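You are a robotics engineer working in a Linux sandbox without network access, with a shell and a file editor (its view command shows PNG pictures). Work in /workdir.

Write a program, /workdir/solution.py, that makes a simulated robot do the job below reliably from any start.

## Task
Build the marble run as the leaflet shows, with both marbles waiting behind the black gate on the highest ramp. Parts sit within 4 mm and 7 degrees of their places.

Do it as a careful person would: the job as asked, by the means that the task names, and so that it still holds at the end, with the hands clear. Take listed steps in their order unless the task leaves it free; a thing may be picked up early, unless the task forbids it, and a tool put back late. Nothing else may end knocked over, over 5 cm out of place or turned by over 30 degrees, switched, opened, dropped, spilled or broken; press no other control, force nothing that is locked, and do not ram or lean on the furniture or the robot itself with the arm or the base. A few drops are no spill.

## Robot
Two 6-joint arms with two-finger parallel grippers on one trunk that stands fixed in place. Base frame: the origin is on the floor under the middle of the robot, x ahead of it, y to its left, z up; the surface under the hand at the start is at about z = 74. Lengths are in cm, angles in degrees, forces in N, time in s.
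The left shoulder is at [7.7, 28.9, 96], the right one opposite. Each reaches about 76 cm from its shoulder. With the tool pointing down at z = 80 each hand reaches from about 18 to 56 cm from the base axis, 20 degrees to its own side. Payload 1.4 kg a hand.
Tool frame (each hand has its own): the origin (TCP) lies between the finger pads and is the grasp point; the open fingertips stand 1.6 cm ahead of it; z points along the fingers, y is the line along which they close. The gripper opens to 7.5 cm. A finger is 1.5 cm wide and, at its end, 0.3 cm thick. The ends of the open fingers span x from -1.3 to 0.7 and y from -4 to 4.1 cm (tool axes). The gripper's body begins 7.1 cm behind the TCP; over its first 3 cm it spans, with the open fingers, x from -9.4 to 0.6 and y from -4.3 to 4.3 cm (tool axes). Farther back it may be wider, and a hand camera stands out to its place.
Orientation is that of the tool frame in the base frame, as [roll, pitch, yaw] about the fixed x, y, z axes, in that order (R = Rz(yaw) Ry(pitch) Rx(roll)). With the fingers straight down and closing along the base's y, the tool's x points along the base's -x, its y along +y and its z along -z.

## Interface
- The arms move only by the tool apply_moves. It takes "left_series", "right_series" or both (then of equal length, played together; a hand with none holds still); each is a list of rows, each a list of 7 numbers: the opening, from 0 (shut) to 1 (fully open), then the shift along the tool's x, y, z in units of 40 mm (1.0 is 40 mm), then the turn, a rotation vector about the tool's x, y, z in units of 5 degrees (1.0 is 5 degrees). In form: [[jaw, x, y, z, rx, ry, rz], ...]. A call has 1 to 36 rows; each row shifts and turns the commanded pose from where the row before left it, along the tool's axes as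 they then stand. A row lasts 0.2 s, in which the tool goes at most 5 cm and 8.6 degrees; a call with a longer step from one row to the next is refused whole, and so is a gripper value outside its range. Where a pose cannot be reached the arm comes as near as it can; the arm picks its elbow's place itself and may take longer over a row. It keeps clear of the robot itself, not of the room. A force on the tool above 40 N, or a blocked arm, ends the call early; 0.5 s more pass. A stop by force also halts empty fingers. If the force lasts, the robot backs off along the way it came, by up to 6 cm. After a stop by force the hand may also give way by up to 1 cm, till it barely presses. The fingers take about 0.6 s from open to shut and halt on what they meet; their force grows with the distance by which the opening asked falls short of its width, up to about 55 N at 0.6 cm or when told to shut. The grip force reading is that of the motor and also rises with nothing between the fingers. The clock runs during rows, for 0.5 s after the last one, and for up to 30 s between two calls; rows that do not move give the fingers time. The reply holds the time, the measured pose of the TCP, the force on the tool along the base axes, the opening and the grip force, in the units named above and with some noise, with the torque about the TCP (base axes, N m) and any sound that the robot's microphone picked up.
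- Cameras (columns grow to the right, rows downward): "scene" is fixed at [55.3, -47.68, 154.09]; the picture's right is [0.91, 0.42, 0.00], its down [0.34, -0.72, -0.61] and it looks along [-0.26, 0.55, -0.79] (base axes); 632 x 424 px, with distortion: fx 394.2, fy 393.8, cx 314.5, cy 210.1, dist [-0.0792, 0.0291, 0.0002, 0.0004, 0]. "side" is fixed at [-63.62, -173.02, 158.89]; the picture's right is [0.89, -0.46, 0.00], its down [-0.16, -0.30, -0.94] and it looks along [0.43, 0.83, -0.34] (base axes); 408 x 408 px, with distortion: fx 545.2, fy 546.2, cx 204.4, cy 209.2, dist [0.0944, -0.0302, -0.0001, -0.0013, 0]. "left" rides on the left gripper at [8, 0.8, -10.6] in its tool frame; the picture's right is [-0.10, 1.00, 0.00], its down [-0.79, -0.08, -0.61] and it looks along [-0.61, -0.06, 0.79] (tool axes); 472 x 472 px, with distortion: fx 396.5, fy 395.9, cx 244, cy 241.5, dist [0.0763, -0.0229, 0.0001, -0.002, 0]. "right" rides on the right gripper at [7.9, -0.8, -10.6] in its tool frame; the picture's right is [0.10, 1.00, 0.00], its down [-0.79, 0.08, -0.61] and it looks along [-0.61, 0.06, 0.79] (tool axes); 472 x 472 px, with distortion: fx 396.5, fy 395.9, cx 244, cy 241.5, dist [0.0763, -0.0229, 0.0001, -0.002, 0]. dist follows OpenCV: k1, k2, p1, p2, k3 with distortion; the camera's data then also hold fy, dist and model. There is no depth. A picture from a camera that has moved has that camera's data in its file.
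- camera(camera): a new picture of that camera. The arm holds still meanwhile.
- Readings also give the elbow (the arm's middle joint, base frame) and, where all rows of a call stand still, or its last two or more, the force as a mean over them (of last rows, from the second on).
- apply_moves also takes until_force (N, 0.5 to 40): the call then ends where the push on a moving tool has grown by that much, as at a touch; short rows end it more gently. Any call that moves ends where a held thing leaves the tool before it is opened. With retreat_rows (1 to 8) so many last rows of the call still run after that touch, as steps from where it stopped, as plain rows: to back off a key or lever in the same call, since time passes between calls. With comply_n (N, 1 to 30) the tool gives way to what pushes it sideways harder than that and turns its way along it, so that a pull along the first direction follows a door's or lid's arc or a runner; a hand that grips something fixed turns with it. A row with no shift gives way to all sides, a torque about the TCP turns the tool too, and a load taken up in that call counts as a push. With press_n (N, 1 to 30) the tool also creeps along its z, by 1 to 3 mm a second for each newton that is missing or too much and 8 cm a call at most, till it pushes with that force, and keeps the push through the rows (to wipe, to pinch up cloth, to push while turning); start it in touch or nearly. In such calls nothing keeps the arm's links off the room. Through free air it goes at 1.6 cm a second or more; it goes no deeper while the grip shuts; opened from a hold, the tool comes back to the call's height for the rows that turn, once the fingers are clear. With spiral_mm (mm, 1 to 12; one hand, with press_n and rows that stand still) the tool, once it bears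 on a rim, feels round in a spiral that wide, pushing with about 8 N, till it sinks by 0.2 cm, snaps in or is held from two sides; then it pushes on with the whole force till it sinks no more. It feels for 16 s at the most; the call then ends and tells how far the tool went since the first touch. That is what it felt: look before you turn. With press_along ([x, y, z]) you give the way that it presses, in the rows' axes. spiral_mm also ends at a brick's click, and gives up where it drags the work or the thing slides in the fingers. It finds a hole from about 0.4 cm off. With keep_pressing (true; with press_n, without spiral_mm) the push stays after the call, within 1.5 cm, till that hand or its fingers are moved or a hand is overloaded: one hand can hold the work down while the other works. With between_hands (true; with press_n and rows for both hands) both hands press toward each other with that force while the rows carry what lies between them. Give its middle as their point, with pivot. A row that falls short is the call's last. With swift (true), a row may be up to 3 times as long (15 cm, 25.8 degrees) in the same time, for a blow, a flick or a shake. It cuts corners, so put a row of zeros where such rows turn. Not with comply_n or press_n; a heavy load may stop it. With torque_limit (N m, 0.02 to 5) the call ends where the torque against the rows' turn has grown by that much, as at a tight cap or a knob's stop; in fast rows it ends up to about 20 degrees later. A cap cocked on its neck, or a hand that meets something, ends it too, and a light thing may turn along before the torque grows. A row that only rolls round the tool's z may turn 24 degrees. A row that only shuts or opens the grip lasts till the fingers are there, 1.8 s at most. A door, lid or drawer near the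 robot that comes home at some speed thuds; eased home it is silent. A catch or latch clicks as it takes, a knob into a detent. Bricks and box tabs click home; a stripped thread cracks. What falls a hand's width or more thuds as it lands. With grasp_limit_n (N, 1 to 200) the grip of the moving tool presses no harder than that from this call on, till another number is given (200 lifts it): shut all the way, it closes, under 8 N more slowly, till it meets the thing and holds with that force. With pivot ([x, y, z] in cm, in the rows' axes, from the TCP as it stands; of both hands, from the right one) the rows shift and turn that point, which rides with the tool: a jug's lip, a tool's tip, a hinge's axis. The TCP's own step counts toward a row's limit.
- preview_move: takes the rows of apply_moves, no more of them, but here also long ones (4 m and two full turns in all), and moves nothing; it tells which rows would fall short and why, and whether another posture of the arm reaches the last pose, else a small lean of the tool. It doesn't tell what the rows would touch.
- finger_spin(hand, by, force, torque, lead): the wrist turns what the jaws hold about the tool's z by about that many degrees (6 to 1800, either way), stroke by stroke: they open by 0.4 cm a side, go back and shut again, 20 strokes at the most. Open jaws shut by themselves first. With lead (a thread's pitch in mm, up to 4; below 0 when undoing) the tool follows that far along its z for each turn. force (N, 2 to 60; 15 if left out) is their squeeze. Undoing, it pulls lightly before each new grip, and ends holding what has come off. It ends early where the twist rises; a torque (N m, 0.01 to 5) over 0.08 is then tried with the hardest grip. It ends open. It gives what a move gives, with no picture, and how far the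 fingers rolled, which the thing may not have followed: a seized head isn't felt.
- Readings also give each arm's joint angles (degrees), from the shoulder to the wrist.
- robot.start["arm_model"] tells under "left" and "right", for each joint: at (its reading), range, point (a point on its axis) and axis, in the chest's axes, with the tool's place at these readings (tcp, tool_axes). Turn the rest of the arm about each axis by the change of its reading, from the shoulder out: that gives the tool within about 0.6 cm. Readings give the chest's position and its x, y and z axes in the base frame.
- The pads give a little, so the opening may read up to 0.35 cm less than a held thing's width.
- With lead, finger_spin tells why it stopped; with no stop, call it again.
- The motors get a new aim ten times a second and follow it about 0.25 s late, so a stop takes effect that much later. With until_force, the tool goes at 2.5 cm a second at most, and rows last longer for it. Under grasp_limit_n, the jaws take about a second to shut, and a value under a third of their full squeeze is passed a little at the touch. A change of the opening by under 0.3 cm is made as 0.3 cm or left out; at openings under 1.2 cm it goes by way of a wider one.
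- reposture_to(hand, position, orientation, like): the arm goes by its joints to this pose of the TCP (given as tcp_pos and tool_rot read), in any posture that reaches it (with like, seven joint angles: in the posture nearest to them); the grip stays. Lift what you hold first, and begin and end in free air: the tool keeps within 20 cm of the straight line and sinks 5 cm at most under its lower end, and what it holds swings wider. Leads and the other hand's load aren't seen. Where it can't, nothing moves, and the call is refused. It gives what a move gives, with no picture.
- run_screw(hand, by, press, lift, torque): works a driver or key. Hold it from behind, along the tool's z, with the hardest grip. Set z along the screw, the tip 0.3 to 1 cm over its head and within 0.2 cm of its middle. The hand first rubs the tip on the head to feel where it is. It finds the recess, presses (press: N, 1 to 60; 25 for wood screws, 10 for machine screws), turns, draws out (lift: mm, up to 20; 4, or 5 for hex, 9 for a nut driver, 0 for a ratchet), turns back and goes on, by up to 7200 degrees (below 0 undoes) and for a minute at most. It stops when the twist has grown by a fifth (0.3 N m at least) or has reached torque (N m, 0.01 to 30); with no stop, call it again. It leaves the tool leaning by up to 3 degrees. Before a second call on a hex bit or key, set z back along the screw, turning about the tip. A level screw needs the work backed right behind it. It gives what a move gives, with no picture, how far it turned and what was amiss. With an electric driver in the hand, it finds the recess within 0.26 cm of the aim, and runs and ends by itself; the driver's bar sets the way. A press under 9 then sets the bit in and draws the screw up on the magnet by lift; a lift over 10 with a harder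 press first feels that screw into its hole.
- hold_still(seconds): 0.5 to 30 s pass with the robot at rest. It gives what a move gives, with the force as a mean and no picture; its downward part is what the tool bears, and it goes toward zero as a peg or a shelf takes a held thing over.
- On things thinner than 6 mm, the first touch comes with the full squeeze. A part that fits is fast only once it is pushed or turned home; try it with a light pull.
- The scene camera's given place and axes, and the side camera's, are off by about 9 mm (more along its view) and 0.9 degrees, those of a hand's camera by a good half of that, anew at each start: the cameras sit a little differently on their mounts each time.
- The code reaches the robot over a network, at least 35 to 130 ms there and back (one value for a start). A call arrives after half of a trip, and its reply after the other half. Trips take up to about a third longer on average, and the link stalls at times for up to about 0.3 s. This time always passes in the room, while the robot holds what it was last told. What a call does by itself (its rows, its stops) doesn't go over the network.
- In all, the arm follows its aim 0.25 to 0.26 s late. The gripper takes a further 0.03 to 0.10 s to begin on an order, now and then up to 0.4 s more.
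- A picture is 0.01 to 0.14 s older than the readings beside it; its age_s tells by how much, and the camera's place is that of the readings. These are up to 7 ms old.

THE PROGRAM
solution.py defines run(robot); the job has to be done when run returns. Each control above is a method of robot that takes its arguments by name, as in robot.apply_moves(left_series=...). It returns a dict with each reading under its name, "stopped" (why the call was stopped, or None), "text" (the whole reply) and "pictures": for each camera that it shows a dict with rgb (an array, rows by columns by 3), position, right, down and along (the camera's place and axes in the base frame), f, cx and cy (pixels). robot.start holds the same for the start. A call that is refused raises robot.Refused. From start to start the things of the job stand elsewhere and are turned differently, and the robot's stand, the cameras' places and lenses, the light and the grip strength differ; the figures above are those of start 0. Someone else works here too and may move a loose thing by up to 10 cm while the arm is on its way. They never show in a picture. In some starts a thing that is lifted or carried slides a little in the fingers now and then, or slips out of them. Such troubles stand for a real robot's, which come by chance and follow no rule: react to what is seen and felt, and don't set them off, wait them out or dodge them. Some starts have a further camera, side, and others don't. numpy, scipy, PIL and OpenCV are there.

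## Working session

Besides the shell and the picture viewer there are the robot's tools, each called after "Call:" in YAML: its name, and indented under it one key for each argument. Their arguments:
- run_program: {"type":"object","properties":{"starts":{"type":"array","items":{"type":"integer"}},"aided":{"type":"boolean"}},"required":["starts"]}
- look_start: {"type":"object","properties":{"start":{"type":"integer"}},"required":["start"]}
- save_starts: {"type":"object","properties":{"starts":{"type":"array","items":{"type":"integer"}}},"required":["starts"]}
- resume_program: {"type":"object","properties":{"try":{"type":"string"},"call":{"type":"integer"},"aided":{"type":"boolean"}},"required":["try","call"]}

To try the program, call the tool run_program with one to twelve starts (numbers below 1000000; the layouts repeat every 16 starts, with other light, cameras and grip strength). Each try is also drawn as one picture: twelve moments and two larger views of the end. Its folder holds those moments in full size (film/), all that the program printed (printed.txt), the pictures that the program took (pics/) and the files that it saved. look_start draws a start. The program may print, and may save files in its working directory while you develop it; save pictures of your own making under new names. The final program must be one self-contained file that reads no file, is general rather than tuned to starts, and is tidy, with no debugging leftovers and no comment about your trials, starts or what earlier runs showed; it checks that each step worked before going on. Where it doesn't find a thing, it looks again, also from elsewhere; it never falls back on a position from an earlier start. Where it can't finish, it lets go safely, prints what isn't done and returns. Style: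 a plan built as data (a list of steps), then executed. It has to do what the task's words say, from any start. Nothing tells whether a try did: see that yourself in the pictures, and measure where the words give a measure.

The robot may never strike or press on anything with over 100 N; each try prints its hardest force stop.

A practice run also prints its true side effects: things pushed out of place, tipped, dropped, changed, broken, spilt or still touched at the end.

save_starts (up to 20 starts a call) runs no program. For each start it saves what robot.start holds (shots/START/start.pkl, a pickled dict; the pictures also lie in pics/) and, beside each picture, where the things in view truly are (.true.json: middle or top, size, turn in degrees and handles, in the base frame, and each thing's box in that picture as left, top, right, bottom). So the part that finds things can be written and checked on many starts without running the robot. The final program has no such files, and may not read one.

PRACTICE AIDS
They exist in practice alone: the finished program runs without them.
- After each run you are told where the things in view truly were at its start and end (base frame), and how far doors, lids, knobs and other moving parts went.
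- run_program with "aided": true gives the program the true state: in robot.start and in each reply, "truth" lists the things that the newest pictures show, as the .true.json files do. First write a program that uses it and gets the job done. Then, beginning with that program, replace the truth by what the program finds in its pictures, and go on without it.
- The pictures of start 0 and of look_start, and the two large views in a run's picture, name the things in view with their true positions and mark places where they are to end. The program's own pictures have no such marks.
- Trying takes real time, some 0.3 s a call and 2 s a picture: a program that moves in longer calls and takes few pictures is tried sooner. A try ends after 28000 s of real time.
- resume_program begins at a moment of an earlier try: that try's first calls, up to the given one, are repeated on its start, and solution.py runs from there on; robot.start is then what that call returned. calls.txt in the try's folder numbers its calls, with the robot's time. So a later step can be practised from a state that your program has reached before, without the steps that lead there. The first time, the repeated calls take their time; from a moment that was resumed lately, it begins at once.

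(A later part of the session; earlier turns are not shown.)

```bash
cd /workdir && sed -n 520,640p src/h_job.py && cat src/e_arm.py
```

```text
    def finish(self):
        """Leave the hands empty and clear, and tell what is not done."""
        chores = [(self.lay_down, thing) for thing in self.held()]
        for chore, item in chores + [(self.park, arm) for arm in self.world.arms]:
            try:
                chore(item)
            except Trouble as trouble:
                print(trouble)
        undone = [step.label for step in PLAN if step.label not in self.checked]
        print('Not done: ' + ', '.join(undone) if undone else 'The marble run is built.')


class Placing:
    """A held part on its way into its seat, steered by the hand's camera."""

    def __init__(self, builder, thing, step):
        self.builder, self.thing, self.step, self.arm = builder, thing, step, thing.carrier
        self.bias = np.zeros(3)         # where the part seems to be, from where it is
        self.offsets = itertools.cycle((-0.1, 0.1, -0.2, 0.2, 0, -0.3, 0.3))

    def goal(self, height):
        """The tool's pose that has the part so high over its seat."""
        return pose(self.bias + height * EZ) @ self.builder.seat(self.step) @ inverse(self.thing.local)

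    @property
    def foot(self):
        return apply(self.thing.local, self.step.foot)

    @property
    def height(self):
        return (apply(self.arm.pose, self.foot) - apply(self.goal(0), self.foot))[2]

    def sight(self, settled=True):
        picture = self.builder.world.look(self.arm)
        self.builder.sight_held(picture, self.thing, settled)
        return self.builder.sight_build(picture, self.step.on)

    def line_up(self, height, sinking):
        near = self.step.play * np.array([1, 1, 3])
        for _ in range(10):
            self.sight()
            if (sinking and self.height < height
                    or self.arm.trim(self.goal(height), self.foot, near, 1.5, sinking)):
                break

    def press(self, height):
        self.arm.slide(self.goal(height), 0.35, free=False)
        self.arm.relax()
        self.sight()

    def enter(self):
        """Line the part up just over the mouth and press it home."""
        arm, mouth = self.arm, self.step.depth
        q, _ = arm.joints_for(self.goal(mouth))
        q[1] += HOVER / arm.chain.slopes(q, apply(self.goal(mouth), self.foot))[2, 1]
        arm.slide(arm.tool(q), 0.6)
        self.line_up(mouth, True)
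        arm.sink(self.foot, max(self.height - mouth + 0.35, 0.1))
        self.press(mouth - 1.0)
        for beyond in (0.4, 0.9):
            if 0.2 < self.height < mouth - 0.2:
                self.press(-beyond)

    def seek(self):
        """Try for the mouth. The camera judges distance worst, so each new try is nearer or farther.

        Seen from above, the height at which a rim stops the part tells which of the two.
        """
        arm, mouth = self.arm, self.step.depth
        for nth in range(8):
            self.enter()
            if self.height < min(0.35, mouth * (0.3 + 0.08 * nth)):
                return
            ray, high = unit(apply(arm.pose, self.foot) - (arm.pose @ arm.mount)[:3, 3]), self.height - mouth
            if nth < 2 and ray[2] < -0.65 and 0.1 < abs(high) and high > -0.5 * mouth:
                self.bias += ray / ray[2] * np.clip(high, -0.3, 0.3)
            else:
                self.bias = unit(ray * (1, 1, 0)) * next(self.offsets)
            arm.slide(self.goal(mouth + 1.6), 0.6)
            self.sight()
        raise Trouble(f'the {self.thing.name} does not go in')

    def insert(self):
        """Bring the part to where it is let go; after trouble, draw it straight up again."""
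        try:
            if self.step.depth:
                self.seek()
            else:
                self.arm.slide(self.goal(0), 0.6)
                self.line_up(0, False)
        except Trouble:
            self.arm.slide(raised(self.arm.pose, max(self.step.depth + 3 - self.height, 1)), 0.6)
            raise


def run(robot):
    builder = Builder(robot)
    try:
        builder.survey()
        builder.build()
        builder.checked -= {step.label for step in PLAN if step.part in ('cup', 'ramp', 'marble')}
        builder.build()
    except Trouble as trouble:
        print(f'Giving up: {trouble}')
    builder.finish()
# ---------------------------------------------------------------- one arm

class Trouble(Exception):
    """Something did not go as it should; the step is looked at afresh."""


SAG = np.array([0, 0.02, 0.11, 0.2, 1.1, 0])              # degrees for each N m of weight
FRICTION = np.array([[0.5, 0.44, 0.35, 0.88, 0.78, 0.82],   # degrees of aim that it swallows,
                     [0, 0.12, 0.17, 0.15, 0.2, 0]])       # and more for each N m
PULSE_GAIN = np.array([0.45, 0.9, 0.7, 0.55, 0.5, 0.5])
LEAST_STEP = np.array([0.25, 0.2, 0.25, 0.03, 0.03, 0.06])
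NIMBLE = np.array([0.12, 0.12, 0.12, 0.6, 0.6, 1.5])        # how gladly a joint is used to trim
ERROR_SPREAD = np.array([[2.0] * 6,                             # joint offsets
                         [1e-3, 0.15, 0.2, 0.4, 0.8, 0.5],      # bending for each N m
                         [1.2, 1.2, 0.7, 0.5, 0.5, 0.5],        # pose of the arm's foot
                         [0.2, 0.2, 0.2, 1.0, 1.0, 1.0]]).ravel()   # pose of the hand
BALL_RADII = np.array([5.0, 5.0, 6.0, 5.0, 4.5, 4.5, 5.0, 5.0, 4.5, 4.5])


class Arm:
    """An arm with soft, sticky joints whose readings are off by errors that can be calibrated.

    q is the joints' reading, aim what they were last told, and pose the tool's true pose.
    """

    def __init__(self, robot, name):
        start = robot.start
        self.robot, self.name = robot, name
        self.chain = Chain(start['arm_model'][name], start['chest position'])
        self.slack, self.stiction = np.ones((2, 2, 6))  # learnt factors on friction, down and up
        self.set_errors(np.zeros(len(ERROR_SPREAD)))
        self.read(start)
        self.mount = inverse(self.chain.tool(self.q)) @ Picture(start['pictures'][name]).eye
        self.opening, self.calibrated, self.grasp = self.width, False, None
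        self.resync()

    def set_errors(self, errors):
        self.errors = errors
        self.offsets, self.bending, foot, hand = errors.reshape(4, 6)
        self.foot, self.hand = swung(np.eye(4), foot, self.chain.foot), nudge(hand)

    def true_angles(self, q):
        q = q + self.offsets
        return q + self.bending * self.chain.torques(q)

    def tool(self, q):
        return self.foot @ self.chain.tool(self.true_angles(q)) @ self.hand

    @property
    def pose(self):
        return self.tool(self.q)

    def joints_for(self, tool):
        """Readings at which the tool truly has these poses, and their room to the limits."""
        angles, room = self.chain.solve(inverse(self.foot) @ tool @ inverse(self.hand))
        q = angles - self.offsets - self.bending * self.chain.torques(angles)
        return q, np.where(room > -6, self.chain.room(q), room)

    def centred(self, held):
        """A held part's pose in the hand, put straight between the pads."""
        return nudge(six_of(held @ self.grasp.tool) * (1, 0, 1, 0, 1, 0)) @ inverse(self.grasp.tool)

    def balls(self, q):
        """Centres of balls that cover the arm from the shoulder to the hand."""
        points, pins, tool = self.chain.links(self.true_angles(q))
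        shoulder, elbow, wrist, pivot = np.moveaxis(points, -2, 0)
        centres = [shoulder + (elbow - shoulder) * k for k in (0.4, 0.7, 1)]
        centres += [elbow + (wrist - elbow) * k for k in (0.25, 0.5, 0.75, 1)]
        centres += [pivot, pivot - 5 * self.chain.hand * pins[..., 4, :], pivot + 5 * tool[..., :3, 2]]
        return apply(self.foot, np.stack(centres, axis=-2))

    def shape(self):
        """The arm's links as they hide things from a camera."""
        shape, balls = Shape(), np.r_[[self.chain.foot - 8 * EZ], self.balls(self.q)]
        corners = 3.8 * np.r_[np.eye(3), -np.eye(3), unit(list(itertools.product((-1, 1), repeat=3)))]
        shape.solids = [Solid(np.r_[balls[a] + corners, balls[b] + corners])
                        for a, b in ((0, 3), (3, 7), (7, 10), (8, 9))]
        return shape

    def calibrate(self, sights, base, doubt):
        """Fit the errors to sights of the base: (reading, its pose to the camera, covariance).

        The base may stand about doubt cm off the given pose. Returns its fitted pose and the worst misfit.
        """
        qs, seens, covers = map(np.array, zip(*sights))
        whiten = inverse(np.linalg.cholesky(covers + np.diag([0.08] * 3 + [0.13] * 3) ** 2))
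        centre = pose(base[:3, 3])

        def placed(z):
            return swung(base, doubt * np.r_[z[:2], 0, 0, 0, z[2]], base[:3, 3])

        def misses(z):
            self.set_errors(z[3:] * ERROR_SPREAD)
            off = inverse(centre) @ self.tool(qs) @ self.mount @ seens @ inverse(placed(z)) @ centre
            return np.r_[(whiten @ six_of(off)[..., None]).ravel(), z]

        z = np.zeros(3 + len(ERROR_SPREAD))
        for _ in range(4):
            now = misses(z)
            slopes = np.array([misses(z + step) - now for step in 1e-3 * np.eye(len(z))]).T * 1e3
            z = z - np.linalg.lstsq(slopes, now, rcond=None)[0]
        return placed(z), np.linalg.norm(misses(z)[:-len(z)].reshape(-1, 6), axis=1).max()

    def read(self, reply):
        """Take in a reply; the tool's place refines the coarser joint readings."""
        q = np.array(reply[self.name + '_joint angles'])[JOINTS]
        place = self.chain.tool(q)[:3, 3]
        slopes = self.chain.slopes(q, place)[:3]
        off = np.array(reply[self.name + '_tcp_pos']) - place
        self.q = q + slopes.T @ np.linalg.solve(slopes @ slopes.T + 0.1 * np.eye(3), off)
        self.width = reply[self.name + '_grip_width']

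    def resync(self):
        """Make the command known again, by telling the arm to be where it is."""
        self.aim = self.q.copy()
        tool = self.chain.tool(self.q)
        try:
            self.read(self.robot.reposture_to(
                hand=self.name, position=tool[:3, 3].tolist(), like=np.insert(self.q, 2, 0).tolist(),
                orientation=Rotation.from_matrix(tool[:3, :3]).as_euler('xyz', degrees=True).tolist()))
        except self.robot.Refused:
            pass

    def rows(self, path, opening):
        """The robot's rows for a path of joint aims."""
        tools = self.chain.tool(np.array(path))
        steps = six_of(inverse(tools[:-1]) @ tools[1:]) / (4, 4, 4, 5, 5, 5)
        return np.c_[np.full(len(steps), min(opening / 7.5, 1)), steps]

    def allowed(self, qs, opening):
        """Whether the robot, which keeps its hands off itself, would let this one come by way of qs."""
        rows = self.rows([*np.linspace(self.aim, qs[0], 5), *qs[1:]], opening)
        text = self.robot.preview_move(**{self.name + '_series': rows.tolist()})['text']
        return not re.search(rf'\b{len(rows)} \(', text.partition('fall short')[2])

    def send(self, aims, **options):
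        """Play joint aims, one to a row."""
        path = [self.aim]
        for aim in np.clip(aims, self.chain.limits[0] + 0.2, self.chain.limits[1] - 0.2):
            distance, angle = gap(*self.chain.tool(np.array([path[-1], aim])))
            path += list(np.linspace(path[-1], aim, int(max(distance / 4.6, angle / 8)) + 2)[1:])
        rows = self.rows(path, self.opening)
        for some in np.array_split(rows, math.ceil(len(rows) / 36)):
            reply = self.robot.apply_moves(**{self.name + '_series': some.tolist()}, **options)
            self.read(reply)
            if reply['stopped'] or 'out of reach' in reply['text']:
                self.resync()
                raise Trouble(f"the {self.name} arm was stopped: {reply['stopped'] or 'out of reach'}")
        self.aim = path[-1]

    def lengths(self, path):
        """How long each step of a joint path is, in cm or the like."""
        tools = self.chain.tool(path)
        steps = six_of(inverse(tools[:-1]) @ tools[1:])
        return np.max([np.linalg.norm(steps[:, :3], axis=1), np.linalg.norm(steps[:, 3:], axis=1) / 1.9,
                       np.abs(np.diff(path, axis=0)).max(axis=1) / 2], axis=0)

    def lead(self, q, way=0, factors=np.ones((2, 6))):
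        """The aim that holds the joints at q, or just makes them move on up or down."""
        torques = self.chain.torques(q)
        friction = (FRICTION[0] + FRICTION[1] * np.abs(torques)) * np.where(way > 0, *factors[::-1])
        return q - SAG * torques + way * friction

    @staticmethod
    def learn(factors, way, short):
        """Correct the factors on friction by how far the joints fell short."""
        for j in np.flatnonzero(way):
            side = int(way[j] > 0)
            factors[side, j] = np.clip(factors[side, j] + np.clip(short[j], -0.2, 0.2), 0.4, 1.9)

    def follow(self, path, pace, free=True):
        """Go along a joint path at some cm a row, each joint led by the width of its friction."""
        times = np.r_[0, np.cumsum(self.lengths(path) / pace + 1e-6)]
        ticks = np.linspace(0, times[-1], math.ceil(times[-1]) + 1)
        qs = np.array([np.interp(ticks, times, joint) for joint in path.T]).T
        qs = np.r_[qs[:1], qs[:1], qs, qs[-1:], qs[-1:]]
        qs = (qs[:-2] + 2 * qs[1:-1] + qs[2:]) / 4
        way, aims, moving = np.zeros(6), [], np.ptp(path, axis=0) > 0.12
        for before, q in zip(qs, qs[1:]):
            way = np.where(np.abs(q - before) > 0.004, np.sign(q - before), way)
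            aims.append(self.lead(q, way, self.slack))
        self.send(np.where(moving, aims + aims[-1:] * 2 + [self.lead(path[-1])], self.aim))
        if free and np.abs(path[-1] - self.q).max() > 1.5:
            self.resync()
        elif free:
            way *= np.abs(path[-1] - path[0]) > 2
            self.learn(self.slack, way, 0.2 * (path[-1] - self.q) * way)

    def line(self, goal):
        """The joint path on which the tool goes straight to a pose."""
        now = self.pose
        step = six_of(inverse(now) @ goal)
        count = math.ceil(max(np.linalg.norm(step[:3]), np.linalg.norm(step[3:]) / 2)) + 2
        path, room = self.joints_for(np.array([now @ nudge(step * k) for k in np.linspace(0, 1, count)]))
        if room[1:].min() < min(0.5, room[0]):
            raise Trouble(f'the {self.name} arm cannot reach that far')
        return np.r_[[self.q], path[1:]]

    def slide(self, goal, pace=0.8, free=True):
        self.follow(self.line(goal), pace, free)

    def pulse(self, step):
        """Move joints by fractions of a degree, with a short push beyond their friction."""
        way, before = np.sign(step), self.q
        push = self.lead(before, way, self.stiction) + step / PULSE_GAIN
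        self.send(np.where(way, [self.lead(before), push, push, self.lead(before + step)], self.aim))
        self.learn(self.stiction, way, 0.4 * (before + step - self.q) * way / PULSE_GAIN)

    def miss(self, goal, point, sinking):
        """What is left to go for a point on the hand, and how the joints act on that.

        If the shoulder is yet to sink to the goal's height, it is what will be left then.
        """
        now = self.pose
        at = apply(now, point)
        left = np.r_[apply(goal, point) - at, turn_of(goal[:3, :3] @ now[:3, :3].T)]
        slopes = self.chain.slopes(self.true_angles(self.q), apply(inverse(self.foot), at))
        if sinking:
            across = np.eye(6) - np.outer(slopes[:, 1] / slopes[2, 1], np.eye(6)[2])
            return across @ left, across @ slopes
        return left, slopes

    def trim(self, goal, point, near, straight, sinking=False):
        """One pulse that brings a point on the hand toward a goal. True if none is needed.

        near is the miss (cm) that is put up with along each axis, straight that in degrees.
        """
        scale = np.r_[np.ones(3) * near, [straight] * 3]
        left, slopes = self.miss(goal, point, sinking)
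        left, slopes = left / scale, slopes / scale[:, None]
        if np.linalg.norm(left.reshape(2, 3), axis=1).max() < 1:
            return True
        for _ in range(2):
            step = np.linalg.solve(slopes.T @ slopes + np.diag(0.12 / NIMBLE ** 2), slopes.T @ left)
            slopes = slopes * (np.abs(step) > LEAST_STEP)
        step[np.abs(step) < LEAST_STEP] = 0
        if step.any():
            self.pulse(step / max(1, np.abs(step).max() / 1.5))
        return not step.any()

    def sink(self, point, drop):
        """Lower a point on the hand by the shoulder alone, so that no other joint jerks."""
        _, slopes = self.miss(self.pose, point, False)
        self.follow(np.array([self.q, self.q - np.eye(6)[1] * drop / slopes[2, 1]]), 0.15, free=False)

    def relax(self):
        """Stop pushing on whatever the hand has met."""
        self.send([self.lead(self.q)] * 2)

    def grip(self, opening, force=200):
        self.opening = opening
        self.send([self.aim] * 3, grasp_limit_n=force)
```

```bash
cd /workdir && cat src/c_parts.py
```

```text
# ---------------------------------------------------------------- the parts (cm)

TABLE, BOARD, DECK = 74.0, 74.9, 76.6       # tops of the table, the parts boards and the base
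POSTS = {'blue': 5.8, 'green': 9.4, 'yellow': 13.0, 'red': 16.6}
SOCKETS = {'blue': flat(6, -1, 0, 90), 'green': flat(-1, -6, 0, 0),     # x: the way its ramp runs
           'yellow': flat(-6, 1, 0, -90), 'red': flat(1, 6, 0, 180)}
RING = (6.0, 6.6)
PEGS = [(0.6, y) for y in (-8.8, -2.4, 4.0, 10.4)]
HOLDERS = {'blue': (3.5, 5), 'green': (-4, 5), 'yellow': (3.5, 11), 'red': (-4, 11)}
LEANS = list(itertools.product((0, -9, 9), repeat=2))      # how a post can stand in its holder
HOMES = {'ramp': ('ramp board', [flat(*peg, 0.3, yaw) for peg in PEGS for yaw in (0, 180)]),
         'gate': ('post board', [flat(4.5, -2.5, 0)]),
         **{colour + ' post': ('post board', [swung(flat(*holder, POSTS[colour] / 2), (0, 0, 0, *lean, 0),
                                                    (*holder, 0.7)) for lean in LEANS])
            for colour, holder in HOLDERS.items()}}
SOCKET_DEPTH, COLLAR_DEPTH, SLOT, MARBLE = 2.0, 2.1, 2.84, 1.25
FALL = math.tan(math.radians(8))
TROUGH = np.array([[1, 0, 0, 0], [0, 1, 0, 0], [-FALL, 0, 1, 2.43], [0, 0, 0, 1]])

PAD = (0, 0, 0.6)                           # the middle of the grip, in the tool's frame
CAMERA = (8, 0, -10.6)
Grasp = collections.namedtuple('Grasp', 'tool width opening cost')
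TRICKY = 3.0                                # the cost of grasps that are a last resort


def finger_rings(opening, side):
    """A finger's sections from its end back to the palm, in the tool's frame."""
    sections = [(1.55, -0.55, 0.27), (-1.2, -3.0, 0.75), (-4.0, -5.5, 1.9), (-6.6, -9.4, 2.5)]
    return np.array([[(x, side * (opening / 2 + y), z)
                      for x, y in ((0.58, 0), (0.58, thick), (back, 0.3), (back, 0))]
                     for z, back, thick in sections])


@functools.lru_cache(None)
def gripper(opening):
    """The hand's body at an opening, and dots all over it."""
    body = Shape()
    body.solids = [block((-9.4, 0.6), (-4.5, 4.5), (-10.1, -6.6)),
                   block((-8.6, -0.2), (-4.2, 4.2), (-14, -10.1)),
                   block((-0.2, 8), (-1.2, 1.2), (-12.6, -11.2)),
                   block((6.8, 9.4), (-2, 2), (-12.2, -9.4))]
    dots = []
    for solid in body.solids:
        sides = zip(solid.corners.min(0), solid.corners.max(0))
        grid = np.array(list(itertools.product(*(np.linspace(a, b, math.ceil((b - a) / 2.2) + 1)
                                                 for a, b in sides))))
        dots += list(grid[solid.distance(grid) > -0.01])
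    for side in (-1, 1):
        rings = finger_rings(opening, side)
        for low, high, rows in zip(rings, rings[1:], (5, 3, 3)):
            body.solids.append(Solid(np.r_[low, high]))
            for inner, outer, outer_back, inner_back in np.linspace(low, high, rows + 1):
                count = math.ceil((inner[0] - inner_back[0]) / 1.5) + 1
                dots += [*np.linspace(inner, inner_back, count), *np.linspace(outer, outer_back, count)]
    return body, np.unique(np.round(dots, 3), axis=0)


def hand_dots(opening):
    """Dots all over the hand, and a margin for each that grows away from the fingertips."""
    dots = gripper(round(opening, 1))[1]
    return dots, 0.7 * ramp_up(-dots[:, 2], 1, 8)


def hand_shape(opening, own):
    """What of a hand can hide things from a camera: from its own, the palm and fingers alone."""
    shape, solids = Shape(), gripper(round(opening, 1))[0].solids
    shape.solids = solids[:1] + solids[4:] if own else solids
    return shape


def finger_edges(opening):
    """The outline of the two fingers as their own hand's camera sees it."""
    edges = Shape(step=0.2)
    outer = np.array([(0.57, 0.27, 1.3), (0.585, 0.74, -1.2), (0.595, 1.9, -4.0)])
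    outer[0, 1] = 0.305
    inner = np.array([(-0.64, 0, 1.4), (-1.775, 0, 0.14), (-5.5, 0.25, -4.0)])
    end = np.array([(0.57, 0.03, 1.51), (0.57, 0.24, 1.51)])
    for side in (-1, 1):
        for line, out in ((outer, side * EY), (inner, -side * EY), (end, EZ)):
            line = (line + (0, opening / 2, 0)) * (1, side, 1)
            for a, b in zip(line, line[1:]):
                for point in edges.along(a, b):
                    edges.add_samples([point, unit(b - a), out, out], Shape.OUTER, '')
    return edges


def grasps(point, across, way, leans, width, gap=1.3, depth=0.6, cost=0.0):
    """Grasps that close across a point, coming in along a way that leans about the closing line."""
    for side, lean in itertools.product((1, -1), leans):
        y, z = side * across, turn(across * lean) @ way
        tool = pose(point, np.c_[np.cross(y, z), y, z]) @ pose((0.15, 0, -depth))
        yield Grasp(tool, width, min(width + gap, 7.5), cost + min(abs(lean), 90) / 150)


class Kind:
    """What a sort of part looks like, how it can lie and how it can be held."""

    def __init__(self, shape, solids=None, turns=(0,), flips=(), holds=(), weight_at=None, step=0.5,
                 force=45, lift=4.5):
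        self.shape, self.solids, self.step = shape, solids or shape.solids, step
        self.force, self.lift = force, lift     # the grip's force; how far it is lifted straight up
        self.hider = shape
        corners = np.concatenate([solid.corners for solid in self.solids])
        self.corners, self.box = corners, block(*zip(corners.min(0), corners.max(0)))
        self.hull, self.middle, self.radius = Solid(corners), self.box.middle, self.box.radius
        edges = [np.linspace(a, b, math.ceil(np.linalg.norm(b - a) / 1.5) + 1)
                 for solid in self.solids for a, b, _, _ in solid.edges()]
        dots = np.concatenate(edges)
        self.dots = dots[np.unique(np.round(dots / 0.7), axis=0, return_index=True)[1]]
        self.same = np.array([pose(axes=turn(EZ * yaw) @ turn(flip))
                              for flip in (0 * EX, *flips) for yaw in turns])
        self.period = 360 / len(turns)
        self.grasps = sorted(filter(self.takes, holds), key=lambda grasp: grasp.cost)
        self.rests = self.resting(self.middle if weight_at is None else np.array(weight_at))

    def distance(self, points, radii=0):
        """Distance of points, or balls, from the part; from its box where that is far enough."""
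        out = self.box.distance(points)
        near = out - radii < 4
        if near.any():
            out[near] = np.min([solid.distance(points[near]) for solid in self.solids], axis=0)
        return out - radii

    def takes(self, grasp):
        """Whether the hand fits round the part, open and shut."""
        _, shut = gripper(grasp.width + 0.1)
        palm = shut[shut[:, 2] < -6]
        return (self.distance(apply(grasp.tool, shut)).min() > 0.02
                and self.distance(apply(grasp.tool, palm)).min() > 0.6)

    def resting(self, centre):
        """The poses in which the part can lie on a level surface, upright first."""
        hull, downs, rests = self.hull, [], []
        for k in np.argsort(hull.normals[:, 2]):
            normal, offset = hull.normals[k], hull.offsets[k]
            foot = centre - (centre @ normal + offset + 0.01) * normal
            known = any((self.same[:, :3, :3] @ normal @ down > 0.97).any() for down in downs)
            if hull.distance(foot) < -0.005 and not known:
                downs.append(normal)
                axes = Rotation.align_vectors([-EZ], [normal])[0].as_matrix()
                rests.append(pose((0, 0, -offset), axes))
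        return rests

    def yaws(self, rest):
        """The turns about the vertical at which the part, lying so, looks different."""
        if not len(self.shape.rows):
            return [0]
        alike = sum((rest @ same @ inverse(rest))[2, 2] > 0.99 for same in self.same)
        span = np.hypot(*(apply(rest, self.corners) - apply(rest, self.middle))[:, :2].T).max()
        count = 1 if alike > 8 else math.ceil(2 * np.pi / alike * span / self.step / 1.3)
        return np.arange(count) * 360 / alike / count

    def levelled(self, place):
        """The pose set straight, if it is close to one in which the part can lie."""
        ups = np.array([(place @ same @ inverse(rest))[:3, 2] for rest in self.rests for same in self.same])
        up = ups[ups[:, 2].argmax()]
        if up[2] < 0.99 or not len(self.shape.rows):
            return place
        return swung(place, np.r_[0, 0, 0, np.degrees(np.cross(up, EZ))], apply(place, self.middle))


def make_base():
    shape = Shape([block((-10, 10), (-10, 10), (-2.3, 0))], 'wood', 0.5)
    shape.solids, shape.step = [block((-10, 10), (-10, 10), (-2.3, -0.08))], 0.35
    for colour, socket in SOCKETS.items():
        for half, z, up, out, tint in ((1.5, 0.1, 1, 1, colour), (1.5, 0, -1, 1, colour), (1.09, 0.1, 1, -1, '')):
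            shape.add_square(half, z, up, out, Shape.FAINT, tint, socket[:2, 3])
    shape.step = 0.6
    for radius, out in ((3.3, 1), (3.0, -1)):
        shape.add_circle(radius, 0.42, 1, out, Shape.OUTER, 'white', RING)
    return Kind(shape, [block((-10, 10), (-10, 10), (TABLE - DECK, 0))], step=0.7)


def make_board(length, fittings):
    shape = Shape([block((-8, 8), (-length / 2, length / 2), (-0.9, 0))], 'wood', 0.6)
    shape.add([block((x - a, x + a), (y - b, y + b), (0, height))
               for x, y, a, b, height in fittings], '')
    kind = Kind(shape, step=0.8)
    kind.hider = Shape()
    kind.hider.solids = shape.solids[1:]
    return kind


def make_leaflet():
    sheet = block((-21, 21), (0, 0.2), (0, 29.7), pose(axes=turn((-26.8, 0, 0))))
    return Kind(Shape([sheet], 'white', 1.2), step=1.5,
                solids=[sheet, Solid(np.r_[sheet.corners, [(-15, 19.3, 0), (15, 19.3, 0)]])])


def make_post(colour):
    half = POSTS[colour] / 2
    holds = [*grasps((0, 0, half - 1.3), EY, -EZ, range(-100, 101, 10), 2.0, gap=1.6),
             *grasps((0, 0, max(half - 4.5, 0)), EY, -EZ, range(-120, 121, 15), 2.0, gap=1.6, cost=1.0)]
    aside = np.array([np.hypot(*apply(grasp.tool, CAMERA)[:2]) for grasp in holds])
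    holds = [grasp._replace(cost=grasp.cost + end_on)       # seen end-on, a post does not show its tilt
             for grasp, end_on in zip(holds, 1.9 * ramp_up(aside, 5.5, 2.5))]
    return Kind(Shape([block((-1, 1), (-1, 1), (-half, half))], colour, 0.2, 0.115),
                turns=(0, 90, 180, 270), flips=[180 * EX], holds=holds, step=0.4)


def make_ramp():
    high, low = -6.9, 5.7
    collar = np.array(list(itertools.product((-1.46, 1.46), (-1.46, 1.46), (0.0, 1.0))))
    collar[:, 2] *= TROUGH[2, 3] - FALL * collar[:, 0]
    solids = [block((high, low), (-1.9, 1.9), (0, 0.31), TROUGH),
              block((high, low), (1.6, 1.9), (0, 1.6), TROUGH),
              block((high, low), (-1.9, -1.6), (0, 1.6), TROUGH),
              block((high, high + 4.3), (-1.9, -1.6), (0, 3.1), TROUGH),
              block((high, high + 0.3), (-1.9, 1.9), (0, 1.6), TROUGH), Solid(collar)]
    ribs = [block((SLOT + 0.25 * a, SLOT + 0.45 * a), (1.36 * b, 1.6 * b), (0.31, 1.58), TROUGH)
            for a in (-1, 1) for b in (-1, 1)]
    holds = []
    for x, cost in ((0, 0), (-1.6, 0.4), (1.6, 0.5), (-4.8, 1.2), (4.4, 1.4)):
        holds += grasps(apply(TROUGH, (x, 0, 0.8)), EY, -EZ, range(-170, 181, 10), 3.8, cost=cost)
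        holds += grasps(apply(TROUGH, (x, 0, 0.4)), EY, -EZ, range(120, 241, 20), 3.8, depth=0.8, cost=cost + 0.5)
    for side in (-1, 1):
        holds += grasps((0, 0, 1.0), EX, side * EY, range(-90, 91, 15), 2.92, cost=2.0)
    for y in (-0.5, 0.5):
        holds += grasps(apply(TROUGH, (high + 0.15, y, 1.35)), EX, -EZ, range(-45, 46, 15), 0.3,
                        gap=2.0, depth=0.95, cost=TRICKY)
    holds += grasps((0, 0, 0.8), EY, EZ, range(-75, 76, 15), 2.92, cost=2.0)
    return Kind(Shape(solids + ribs), solids, holds=holds, weight_at=(-0.8, 0, 2.9))


def make_cup():
    shape = Round(2.95, 2.8, 'orange', 0.3)
    for radius, z, up, out in ((2.95, 2.8, 1, 1), (2.65, 2.8, 1, -1), (2.95, 0, -1, 1)):
        shape.add_circle(radius, z, up, out, Shape.OUTER, 'orange')
    holds = [*grasps((0, 0, 1.7), EY, -EZ, range(-60, 61, 15), 5.9, gap=1.6),
             *grasps((0, 0, 1.1), EY, -EZ, range(120, 241, 30), 5.9, gap=1.6)]
    return Kind(shape, turns=range(0, 360, 15), holds=holds, force=18)


def make_gate():
    solids = [block((-0.2, 0.2), (-1.55, 1.55), (0, 2.3)), block((-0.2, 0.2), (-1.2, 1.2), (2.3, 3.7))]
    holds = [*grasps((0, 0, 3.35), EY, -EZ, range(-70, 71, 10), 2.4, gap=1.6, depth=1.05),
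             *grasps((0, 0, 3.0), EX, -EZ, range(-70, 71, 10), 0.4, gap=1.8, cost=2.0),
             *grasps((0, 0, 0.8), EY, -EZ, range(-170, 181, 20), 3.1, depth=1.2, cost=1.0),
             *grasps((0, 0, 0.8), EX, -EZ, range(90, 271, 30), 0.4, gap=1.8, cost=1.0)]
    kind = Kind(Shape(solids, 'black', 0.15, 0.1), turns=(0, 180), holds=holds, step=0.3)
    kind.rests.sort(key=lambda rest: -abs(rest[2, 0]))      # out of its holder it lies flat
    return kind


def make_marble():
    holds = [next(grasps((0, 0, 0), EY, -EZ, [0], 2.5, gap=1.6, depth=0.9))]
    for roll, lean in itertools.product(range(-28, 29, 7), (0, 7.5)):
        axes = turn(lean * EZ) @ turn(roll * EX)
        holds += [next(grasps((0, 0, 0), axes @ EY, axes @ -EZ, [lean], 2.5, gap=0.9, depth=1.35, cost=TRICKY))]
    shape = Round(0.98 * MARBLE, 0, 'teal', 0.15)       # its very rim mirrors the surroundings
    kind = Kind(shape, turns=range(0, 360, 15), holds=holds, step=0.4,
                flips=[lean * EY for lean in range(-60, 61, 15) if lean], force=15, lift=0)
    kind.rests = [pose((0, 0, MARBLE))]
    return kind


def make_kinds():
    holders = [(x, y, 1.5, 1.5, 1.4) for x, y in HOLDERS.values()]
    holders += [(4.5, -2.5, 0.67, 2.03, 0.9), (2.5, -9.8, 0.8, 0.8, 0.3), (-4.5, -9.8, 0.8, 0.8, 0.3)]
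    pegs = [(x, y, 1.0, 1.0, 2.3) for x, y in PEGS]
    return {'base': make_base(), 'leaflet': make_leaflet(),
            'post board': make_board(28, holders), 'ramp board': make_board(27, pegs),
            'cup': make_cup(), 'ramp': make_ramp(), 'gate': make_gate(), 'marble': make_marble(),
            **{colour + ' post': make_post(colour) for colour in POSTS}}
```

```bash
cd /workdir && cat src/f_world.py
```

```text
# ---------------------------------------------------------------- what stands where

FIXTURES = {'base': (26, 64, -18, 18), 'post board': (24, 58, -46, -12),    # where to look for them
            'ramp board': (24, 58, 10, 46), 'leaflet': (48, 86, -25, 25)}
BOARDS = ('post board', 'ramp board')
PARTS = {**{colour + ' post': 1 for colour in POSTS}, 'cup': 1, 'marble': 2, 'gate': 1, 'ramp': 4}
TABLE_AREA = (12, 76, -56, 56)
ROOM = block((-20, 84), (-56, 50), (0, 150))        # beyond this there may be walls
TOUR = [(x, y) for y in (-28, 28, 0, -44, 44) for x in (30, 46, 62)]
STAND = [block((-10, 15.5), (-44, 44), (80.5, 87.5)), block((-7, 1), (-4, 4), (81, 170))]
GUARDED = [(STAND[0], 1.9),         # how far the robot itself keeps its hands off its platform and shoulders
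           *((Solid(np.r_[circle(7, 87, 8, (6, y)), circle(7, 98, 8, (6, y))]), 1.3) for y in (-30, 30))]
GOOD_MATCH = collections.defaultdict(lambda: 0.45, {'ramp': 0.56, 'leaflet': 0.25, 'base': 0.4,
                                                    'post board': 0.3, 'ramp board': 0.3})

EXPECTED = 0.75             # the share of a good match that will do for a thing where it should be

Freedom = collections.namedtuple('Freedom', 'things frame spread')


class Thing:
    """A part or fixture; local is its pose on its carrier (an arm or the base) or in the room."""

    def __init__(self, name, kind, place):
        self.name, self.kind, self.local, self.carrier = name, kind, place, None
        self.doubt = 1.2            # how far off its pose may be, in cm

    @property
    def pose(self):
        return self.carrier.pose @ self.local if self.carrier else self.local

    @pose.setter
    def pose(self, place):
        self.local = inverse(self.carrier.pose) @ place if self.carrier else place

    @property
    def centre(self):
        return apply(self.pose, self.kind.middle)

    def pass_to(self, carrier):
        place, self.carrier = self.pose, carrier
        self.pose = place

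    def relabel(self, same):
        """Describe the part by another of the poses in which it looks the same."""
        self.local = self.local @ same
        if isinstance(self.carrier, Arm):
            self.carrier.grasp = self.carrier.grasp._replace(tool=inverse(same) @ self.carrier.grasp.tool)

    def sliding(self, reach, height=0.25, tilt=0.6):
        """The freedom to lie some cm elsewhere on the same surface."""
        yaw = min(np.degrees(reach / self.kind.radius) * 0.7, 12)
        height = min(height, 0.07 * self.kind.radius) if self.name == 'marble' else height
        return Freedom([self], pose(self.centre), (reach, reach, height, tilt, tilt, yaw))

    def slipping(self, reach):
        """The freedom to slide and turn between the pads. Edge-on, a gate shows only how high it is."""
        if self.name == 'gate' and self.carrier.grasp.width < 1:
            return Freedom([self], self.pose, (0.04, 0.02, reach, 0.2, 0.4, 0.5))
        return Freedom([self], self.carrier.pose @ pose(PAD), (reach, 0.04, reach, 0.4, 12 * reach, 0.5))


class World:
    """The robot's picture of the table, and the ways to bring it up to date."""

    def __init__(self, robot):
        self.robot, self.kinds = robot, make_kinds()
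        self.arms = [Arm(robot, name) for name in ('right', 'left')]
        self.things, self.mirages, self.last_seen = [], [], {}
        self.daring = 0.0           # how far the hands may plan into what the robot guards
        self.woods = collections.defaultdict(lambda: [(1.26, 1.0, 0.64)])     # as each camera shows it

    def named(self, name):
        return [thing for thing in self.things if thing.name == name]

    def carried(self, carrier):
        return [thing for thing in self.things if thing.carrier is carrier]

    def other(self, arm):
        return self.arms[arm is self.arms[0]]

    def missing(self, name):
        return PARTS.get(name, 1) - len(self.named(name))

    # -- room to move

    def distances(self, points, radii, skip):
        """For each set of balls, the least distance to the table and the things on it."""
        out = (points[..., 2] - TABLE - radii).min(axis=1)
        low, high = points.min(axis=1), points.max(axis=1)
        for thing in self.things:
            if thing not in skip:
                place = thing.pose
                corners = apply(place, thing.kind.box.corners)
                apart = np.maximum(low - corners.max(axis=0), corners.min(axis=0) - high).max(axis=1)
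                near = apart < np.minimum(out, 6) + radii.max()
                if near.any():
                    gaps = thing.kind.distance(apply(inverse(place), points[near]), radii)
                    out[near] = np.minimum(out[near], gaps.min(axis=1) - max(thing.doubt - 0.5, 0))
        return np.minimum(out, 6)

    def clearance(self, arm, qs, opening, skip=(), load=(), partner=None):
        """The least distance from the arm, in each posture, to anything else.

        load are dots on what it carries; partner is the other arm's posture, if that counts.
        """
        balls, (dots, radii) = arm.balls(qs), hand_dots(opening)
        as_read = apply(arm.chain.tool(qs), dots)
        gaps = [solid.distance(as_read).min(axis=1) - guard + self.daring for solid, guard in GUARDED]
        dots = apply(arm.tool(qs), np.r_[dots, np.reshape(load, (-1, 3))])
        radii = np.r_[radii, np.zeros(len(load))]
        skip = [*skip, *self.carried(arm)]
        gaps += [self.distances(dots, radii, skip), self.distances(balls, BALL_RADII, skip)]
        points = np.concatenate([dots[:, ::3], balls], axis=1)
        radii = np.r_[radii[::3], BALL_RADII]
        gaps += [(solid.distance(points) - radii).min(axis=1) for solid in STAND]
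        gaps += [(-ROOM.distance(points) - radii).min(axis=1)]
        if partner is not None:
            other = self.other(arm)
            local = apply(inverse(other.tool(partner)), points)
            gaps += [(solid.distance(local) - radii).min(axis=1)
                     for solid in hand_shape(other.width, False).solids]
            gaps += [(np.linalg.norm(points - ball, axis=2) - radii - radius).min(axis=1)
                     for ball, radius in zip(other.balls(partner), BALL_RADII)]
        return np.min(gaps, axis=0)

    def screened(self, eyes, point, skip):
        """For each camera place, how much of a point's surroundings other things hide from it."""
        spots = point + circle(1.5, 0, 4)
        hidden = np.zeros((len(spots), len(eyes)), bool)
        for thing in self.things:
            if thing not in skip and np.linalg.norm(thing.centre - point) < thing.kind.radius + 15:
                back = inverse(thing.pose)
                hidden |= [thing.kind.hider.hides(spot, apply(back, eyes)) for spot in apply(back, spots)]
        return hidden.mean(axis=0)

    # -- pictures

    def look(self, arm=None):
        """A new picture from an arm's hand, or else from the scene camera."""
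        name = arm.name if arm else 'scene'
        picture = Picture(self.robot.camera(camera=name)['pictures'][name], np.median(self.woods[arm], axis=0))
        picture.arm = arm
        if arm:
            picture.eye = arm.pose @ arm.mount
            picture.blank(hand_shape(arm.width, True).solids, arm.pose)
        picture.hiders = [(hand_shape(a.width, a is arm), a.pose) for a in self.arms]
        picture.hiders += [(a.shape(), np.eye(4)) for a in self.arms if a is not arm]
        if not arm:
            self.realign(picture)
        return picture

    def learn_colours(self, picture, base):
        """Note the colour in which a camera shows the base, which has the given pose."""
        spots = apply(base, list(itertools.product(range(-9, 10), range(-9, 10), [0])))
        rgb = picture.sample(picture.project(spots)[None], picture.raw)[0][picture.shows(spots)]
        colours = rgb[(rgb.sum(axis=1) > 150) & (rgb.max(axis=1) < 250)]
        colours = colours / colours[:, 1:2]
        colours = colours[np.abs(colours - WOOD).max(axis=1) < 0.22]
        if len(colours) > 50:
            self.woods[picture.arm] += [np.median(colours, axis=0)] * 2
            picture.balance(np.median(self.woods[picture.arm], axis=0))

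    def realign(self, picture):
        """Correct the scene camera's pose by the things whose poses are well known."""
        known = [thing for thing in self.things if thing.doubt < 0.5 and thing.name != 'ramp']
        if known:
            fit = self.refit(picture, Freedom(known, picture.eye, (0.9, 0.9, 1.3, 0.9, 0.9, 0.9)), tries=4000)
            picture.eye = known[0].pose @ inverse(fit.poses[known[0]]) @ picture.eye

    def hiders(self, picture, thing):
        """What may stand between the camera and a thing, with its pose to the camera."""
        eye, to_camera = picture.eye[:3, 3], inverse(picture.eye)
        ray = thing.centre - eye
        found = list(picture.hiders)
        for other in self.things:
            share = np.clip((other.centre - eye) @ ray / (ray @ ray), 0, 1)
            aside = np.linalg.norm(eye + share * ray - other.centre)
            if other is not thing and aside < other.kind.radius + thing.kind.radius:
                found.append((other.kind.hider, other.pose))
        return [(shape, to_camera @ place) for shape, place in found]

    def refit(self, picture, *freedoms, tries=600):
        """Fit things to a picture within some freedoms; the result's poses are not yet taken over."""
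        starts = {thing: thing.pose for freedom in freedoms for thing in freedom.things}
        to_camera = inverse(picture.eye)

        def poses(x):
            now = dict(starts)
            for (things, frame, _), six in zip(freedoms, x.reshape(-1, 6)):
                move = frame @ nudge(six) @ inverse(frame)
                now.update({thing: move @ now[thing] for thing in things})
            return now

        fit = Fit([(picture, thing.kind.shape, self.hiders(picture, thing)) for thing in starts],
                  lambda x: [to_camera @ place for place in poses(x).values()],
                  np.concatenate([freedom.spread for freedom in freedoms]), tries)
        fit.poses = poses(fit.x)
        return fit

    @staticmethod
    def enough(picture, name):
        """The match above which a thing counts as seen; the scene camera's edges are softer."""
        return GOOD_MATCH[name] * (1.0 if picture.arm else 0.6)

    def leaning(self, picture, thing, level):
        """The fit of a part that may lean on something, if it is clearly better than the level one."""
        if not picture.arm or thing.name not in PARTS or thing.name == 'marble' or level.match > 0.68:
            return level
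        before = thing.pose
        for reach in (1.0, 0.7, 0.3):
            spread = reach * np.array([0.5, 0.5, 1.2, 8, 8, 5])
            fit = self.refit(picture, Freedom([thing], pose(thing.centre, picture.eye[:3, :3]), spread))
            thing.pose = fit.poses[thing]
        sunk = self.ground(thing.centre)[1] - apply(thing.pose, thing.kind.corners)[:, 2].min()
        thing.pose = before
        clear = fit.match > max(level.match, GOOD_MATCH[thing.name]) + 0.13 and fit.count > 0.8 * level.count
        return fit if clear and sunk < 1.5 else level

    def confirm(self, picture, thing, reach):
        """Bring a loose thing's pose up to date. None if the picture shows too little of it."""
        before = thing.pose
        thing.pose = thing.kind.levelled(before)
        fit = self.refit(picture, thing.sliding(reach, *(() if picture.arm else (0.02, 0.02))))
        thing.pose = before
        fit = self.leaning(picture, thing, fit) if fit.share > 0.4 else fit
        good = fit.match > self.enough(picture, thing.name)
        if fit.share < (0.25 if good else 0.5) or fit.count < 12:
            good = None
        thing.pose = fit.poses[thing] if good else before
        if good and picture.arm:
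            thing.doubt = 0.3
        return good

    def register(self, picture, board):
        """Bring a board up to date, and shift what stands on it along."""
        group = [thing for thing in self.things if thing is board or self.under(thing) is board]
        fit = self.refit(picture, Freedom(group, pose(board.centre), (0.5, 0.5, 0.4, 0.8, 0.8, 1)))
        if fit.match > 0.45 and fit.count > 100:
            for thing in group:
                thing.pose = fit.poses[thing]
        return fit

    def at_home(self, picture, thing):
        """Whether a part is seen in the holder that it is near; its pose is then taken from there."""
        board, homes = HOMES.get(thing.name, ('', []))
        before = thing.pose
        for board, home, same in itertools.product(self.named(board), homes, thing.kind.same):
            thing.pose = board.pose @ home @ same
            distance, angle = gap(thing.pose, before)
            if distance < 1.2 and angle < 15:
                fit = self.refit(picture, Freedom([thing], pose(thing.centre), (0.1, 0.1, 0.06, 1.5, 1.5, 1.5)))
                if fit.match > EXPECTED * GOOD_MATCH[thing.name] + 0.1 * (thing.name == 'ramp'):
                    thing.pose, thing.doubt = fit.poses[thing], 0.3
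                    return True
        thing.pose = before
        return False

    def review(self, picture, things):
        """Check the loose ones of these things against a picture; forget parts that are gone."""
        for thing in things:
            if not thing.carrier and thing.name != 'base' and picture.shows(thing.centre):
                found = self.confirm(picture, thing, max(thing.doubt, 0.4))
                if found is False and thing.name in PARTS and not self.confirm(picture, thing, 1.5):
                    self.forget(thing)

    def forget(self, thing):
        self.things.remove(thing)
        if thing.doubt > 0.4:
            self.mirages.append(thing)
        if thing.doubt < 0.6:
            self.last_seen[thing.name] = np.r_[thing.centre[:2], BOARD]

    # -- finding things

    def ground(self, point):
        """The fixture under a point, if any, and the height of the surface there."""
        for thing in self.things:
            if thing.name in FIXTURES and thing.name != 'leaflet':
                local = apply(inverse(thing.pose), point) * (1, 1, 0) - 0.1 * EZ
                if thing.kind.solids[0].distance(local) < 0:
                    return thing, DECK if thing.name == 'base' else BOARD
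        return None, TABLE

    def under(self, thing):
        """The fixture on which a loose part lies."""
        return self.ground(thing.centre)[0] if thing.name in PARTS and not thing.carrier else None

    def settle(self):
        """Lay the boards level again, with what is on them, and let nothing sink into its ground."""
        for board in [thing for thing in self.things if thing.name in BOARDS]:
            move = flat(*board.pose[:2, 3], BOARD, yaw_of(board.pose)) @ inverse(board.pose)
            for thing in [board, *(thing for thing in self.things if self.under(thing) is board)]:
                thing.pose = move @ thing.pose
        for thing in self.things:
            if thing.name in PARTS and not thing.carrier:
                lowest = apply(thing.pose, thing.kind.corners)[:, 2].min()
                thing.pose = raised(thing.pose, max(self.ground(thing.centre)[1] - lowest, 0))

    def guesses(self, picture, name, rest):
        """The likeliest poses in a picture for a thing that lies in a certain way."""
        kind, eye = self.kinds[name], picture.eye[:3, 3]
        distance = (eye[2] - BOARD) / max(-picture.eye[2, 2], 0.5)
        shrink = max(1, round(picture.focal[0] / distance * kind.step / 1.1) / 2)
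        if shrink not in picture.sweeps:
            picture.sweeps[shrink] = Sweep(picture, shrink)
        yaws, level = kind.yaws(rest), TABLE if name in FIXTURES else BOARD
        if name in FIXTURES and name != 'base':
            yaws = yaws[np.abs(wrap(yaws + 90)) < 40]
        found = picture.sweeps[shrink].best(kind.shape, raised(rest, level), yaws,
                                            FIXTURES.get(name, TABLE_AREA), kind.step, 14)
        for _, place in found:
            ray = apply(place, kind.middle) - eye
            for height in (DECK, BOARD, TABLE)[2 * (name in FIXTURES):]:
                moved = pose(ray * (height - level) / ray[2]) @ place
                if self.ground(apply(moved, kind.middle))[1] >= height:
                    break
            yield moved

    def find_base(self, picture, rough):
        """The base's fit to a hand camera's picture whose own pose is only roughly known."""
        base, = self.named('base')
        place, spread = base.pose, rough * np.array([0.7, 0.7, 0.5, 1.2, 1.2, 1.2])
        best = self.refit(picture, Freedom([base], pose(place[:3, 3]), spread), tries=3000)
        if best.match < 0.6:
            for base.pose in itertools.islice(self.guesses(picture, 'base', base.kind.rests[0]), 6):
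                fit = self.refit(picture, Freedom([base], pose(base.pose[:3, 3]), spread), tries=1500)
                best = max(best, fit, key=lambda fit: fit.score)
            base.pose = place
        return best if best.match > GOOD_MATCH['base'] and best.count > 120 else None

    def crowded(self, thing):
        """Whether a newly seen thing would take up the room of a known one."""
        for other in self.things:
            if (thing.name in PARTS) == (other.name in PARTS) or other.name == 'leaflet':
                for a, b in ((thing, other), (other, thing)):
                    dots = apply(inverse(a.pose) @ b.pose, np.r_[b.kind.dots, [b.kind.middle]])
                    body = a.kind.hull if a.name == b.name else a.kind
                    if body.distance(dots).min() < -0.7 * max(a.doubt, b.doubt):
                        return True
        return False

    def mirage(self, thing):
        """Whether such a thing seemed to be there before, and a closer look did not bear it out."""
        return any(thing.name == other.name and np.linalg.norm(thing.centre - other.centre) < 1.5
                   for other in self.mirages)

    def candidates(self, picture, name, places):
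        """Things of a kind at these poses, each with its fit, the best first."""
        found = []
        for place in places:
            thing = Thing(name, self.kinds[name], place)
            if picture.shows(thing.centre) and not self.crowded(thing):
                freedom = thing.sliding(max(0.6, thing.kind.step), *(() if picture.arm else (0.02, 0.02)))
                fit = self.refit(picture, freedom, tries=300)
                thing.pose, thing.doubt = fit.poses[thing], 0.5 if picture.arm else 1.2
                found.append((thing, fit))
        return sorted(found, key=lambda item: (0.12 - item[1].match) * item[1].share)

    def adopt(self, picture, name, places, expected=False, fallen=False):
        """Take the best-fitting of these poses for missing things of a kind."""
        found = self.candidates(picture, name, places)
        if fallen:
            found[:4] = sorted(((thing, self.leaning(picture, thing, fit)) for thing, fit in found[:4]),
                               key=lambda item: (0.12 - item[1].match) * item[1].share)
        least = self.enough(picture, name) * (EXPECTED if expected and name != 'ramp' else 1)
        for thing, fit in found:
            thing.pose = fit.poses[thing]
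            if (self.missing(name) and fit.match > least and fit.share > 0.45 and fit.count > 20
                    and (expected or fit.breadth > 1 and not self.mirage(thing)) and not self.crowded(thing)):
                self.things.append(thing)

    def hints(self, picture, name, fallen):
        """The few places in a picture that look most like a missing part."""
        rests, places = self.kinds[name].rests, []
        guesses = [place for rest in (rests[1:] if fallen else rests[:1])
                   for place in self.guesses(picture, name, rest)]
        for thing, fit in self.candidates(picture, name, guesses):
            new = not self.mirage(thing) and all(np.linalg.norm(thing.centre - other) > 8 for other in places)
            if new and (fit.match - 0.12) * fit.share > 0.1:
                places.append(thing.centre)
        return places[:2]

    def discover(self, picture, names, fallen=False):
        """Search a picture for missing things: at home on their boards, upright, or any way up."""
        for name in names:
            board, homes = HOMES.get(name, ('', []))
            for board in self.named(board) if self.missing(name) else ():
                self.adopt(picture, name, [board.pose @ home for home in homes], True)
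            rests = self.kinds[name].rests
            if self.missing(name):
                places = [place for rest in (rests if fallen else rests[:1])
                          for place in self.guesses(picture, name, rest)]
                self.adopt(picture, name, places, False, fallen)
```

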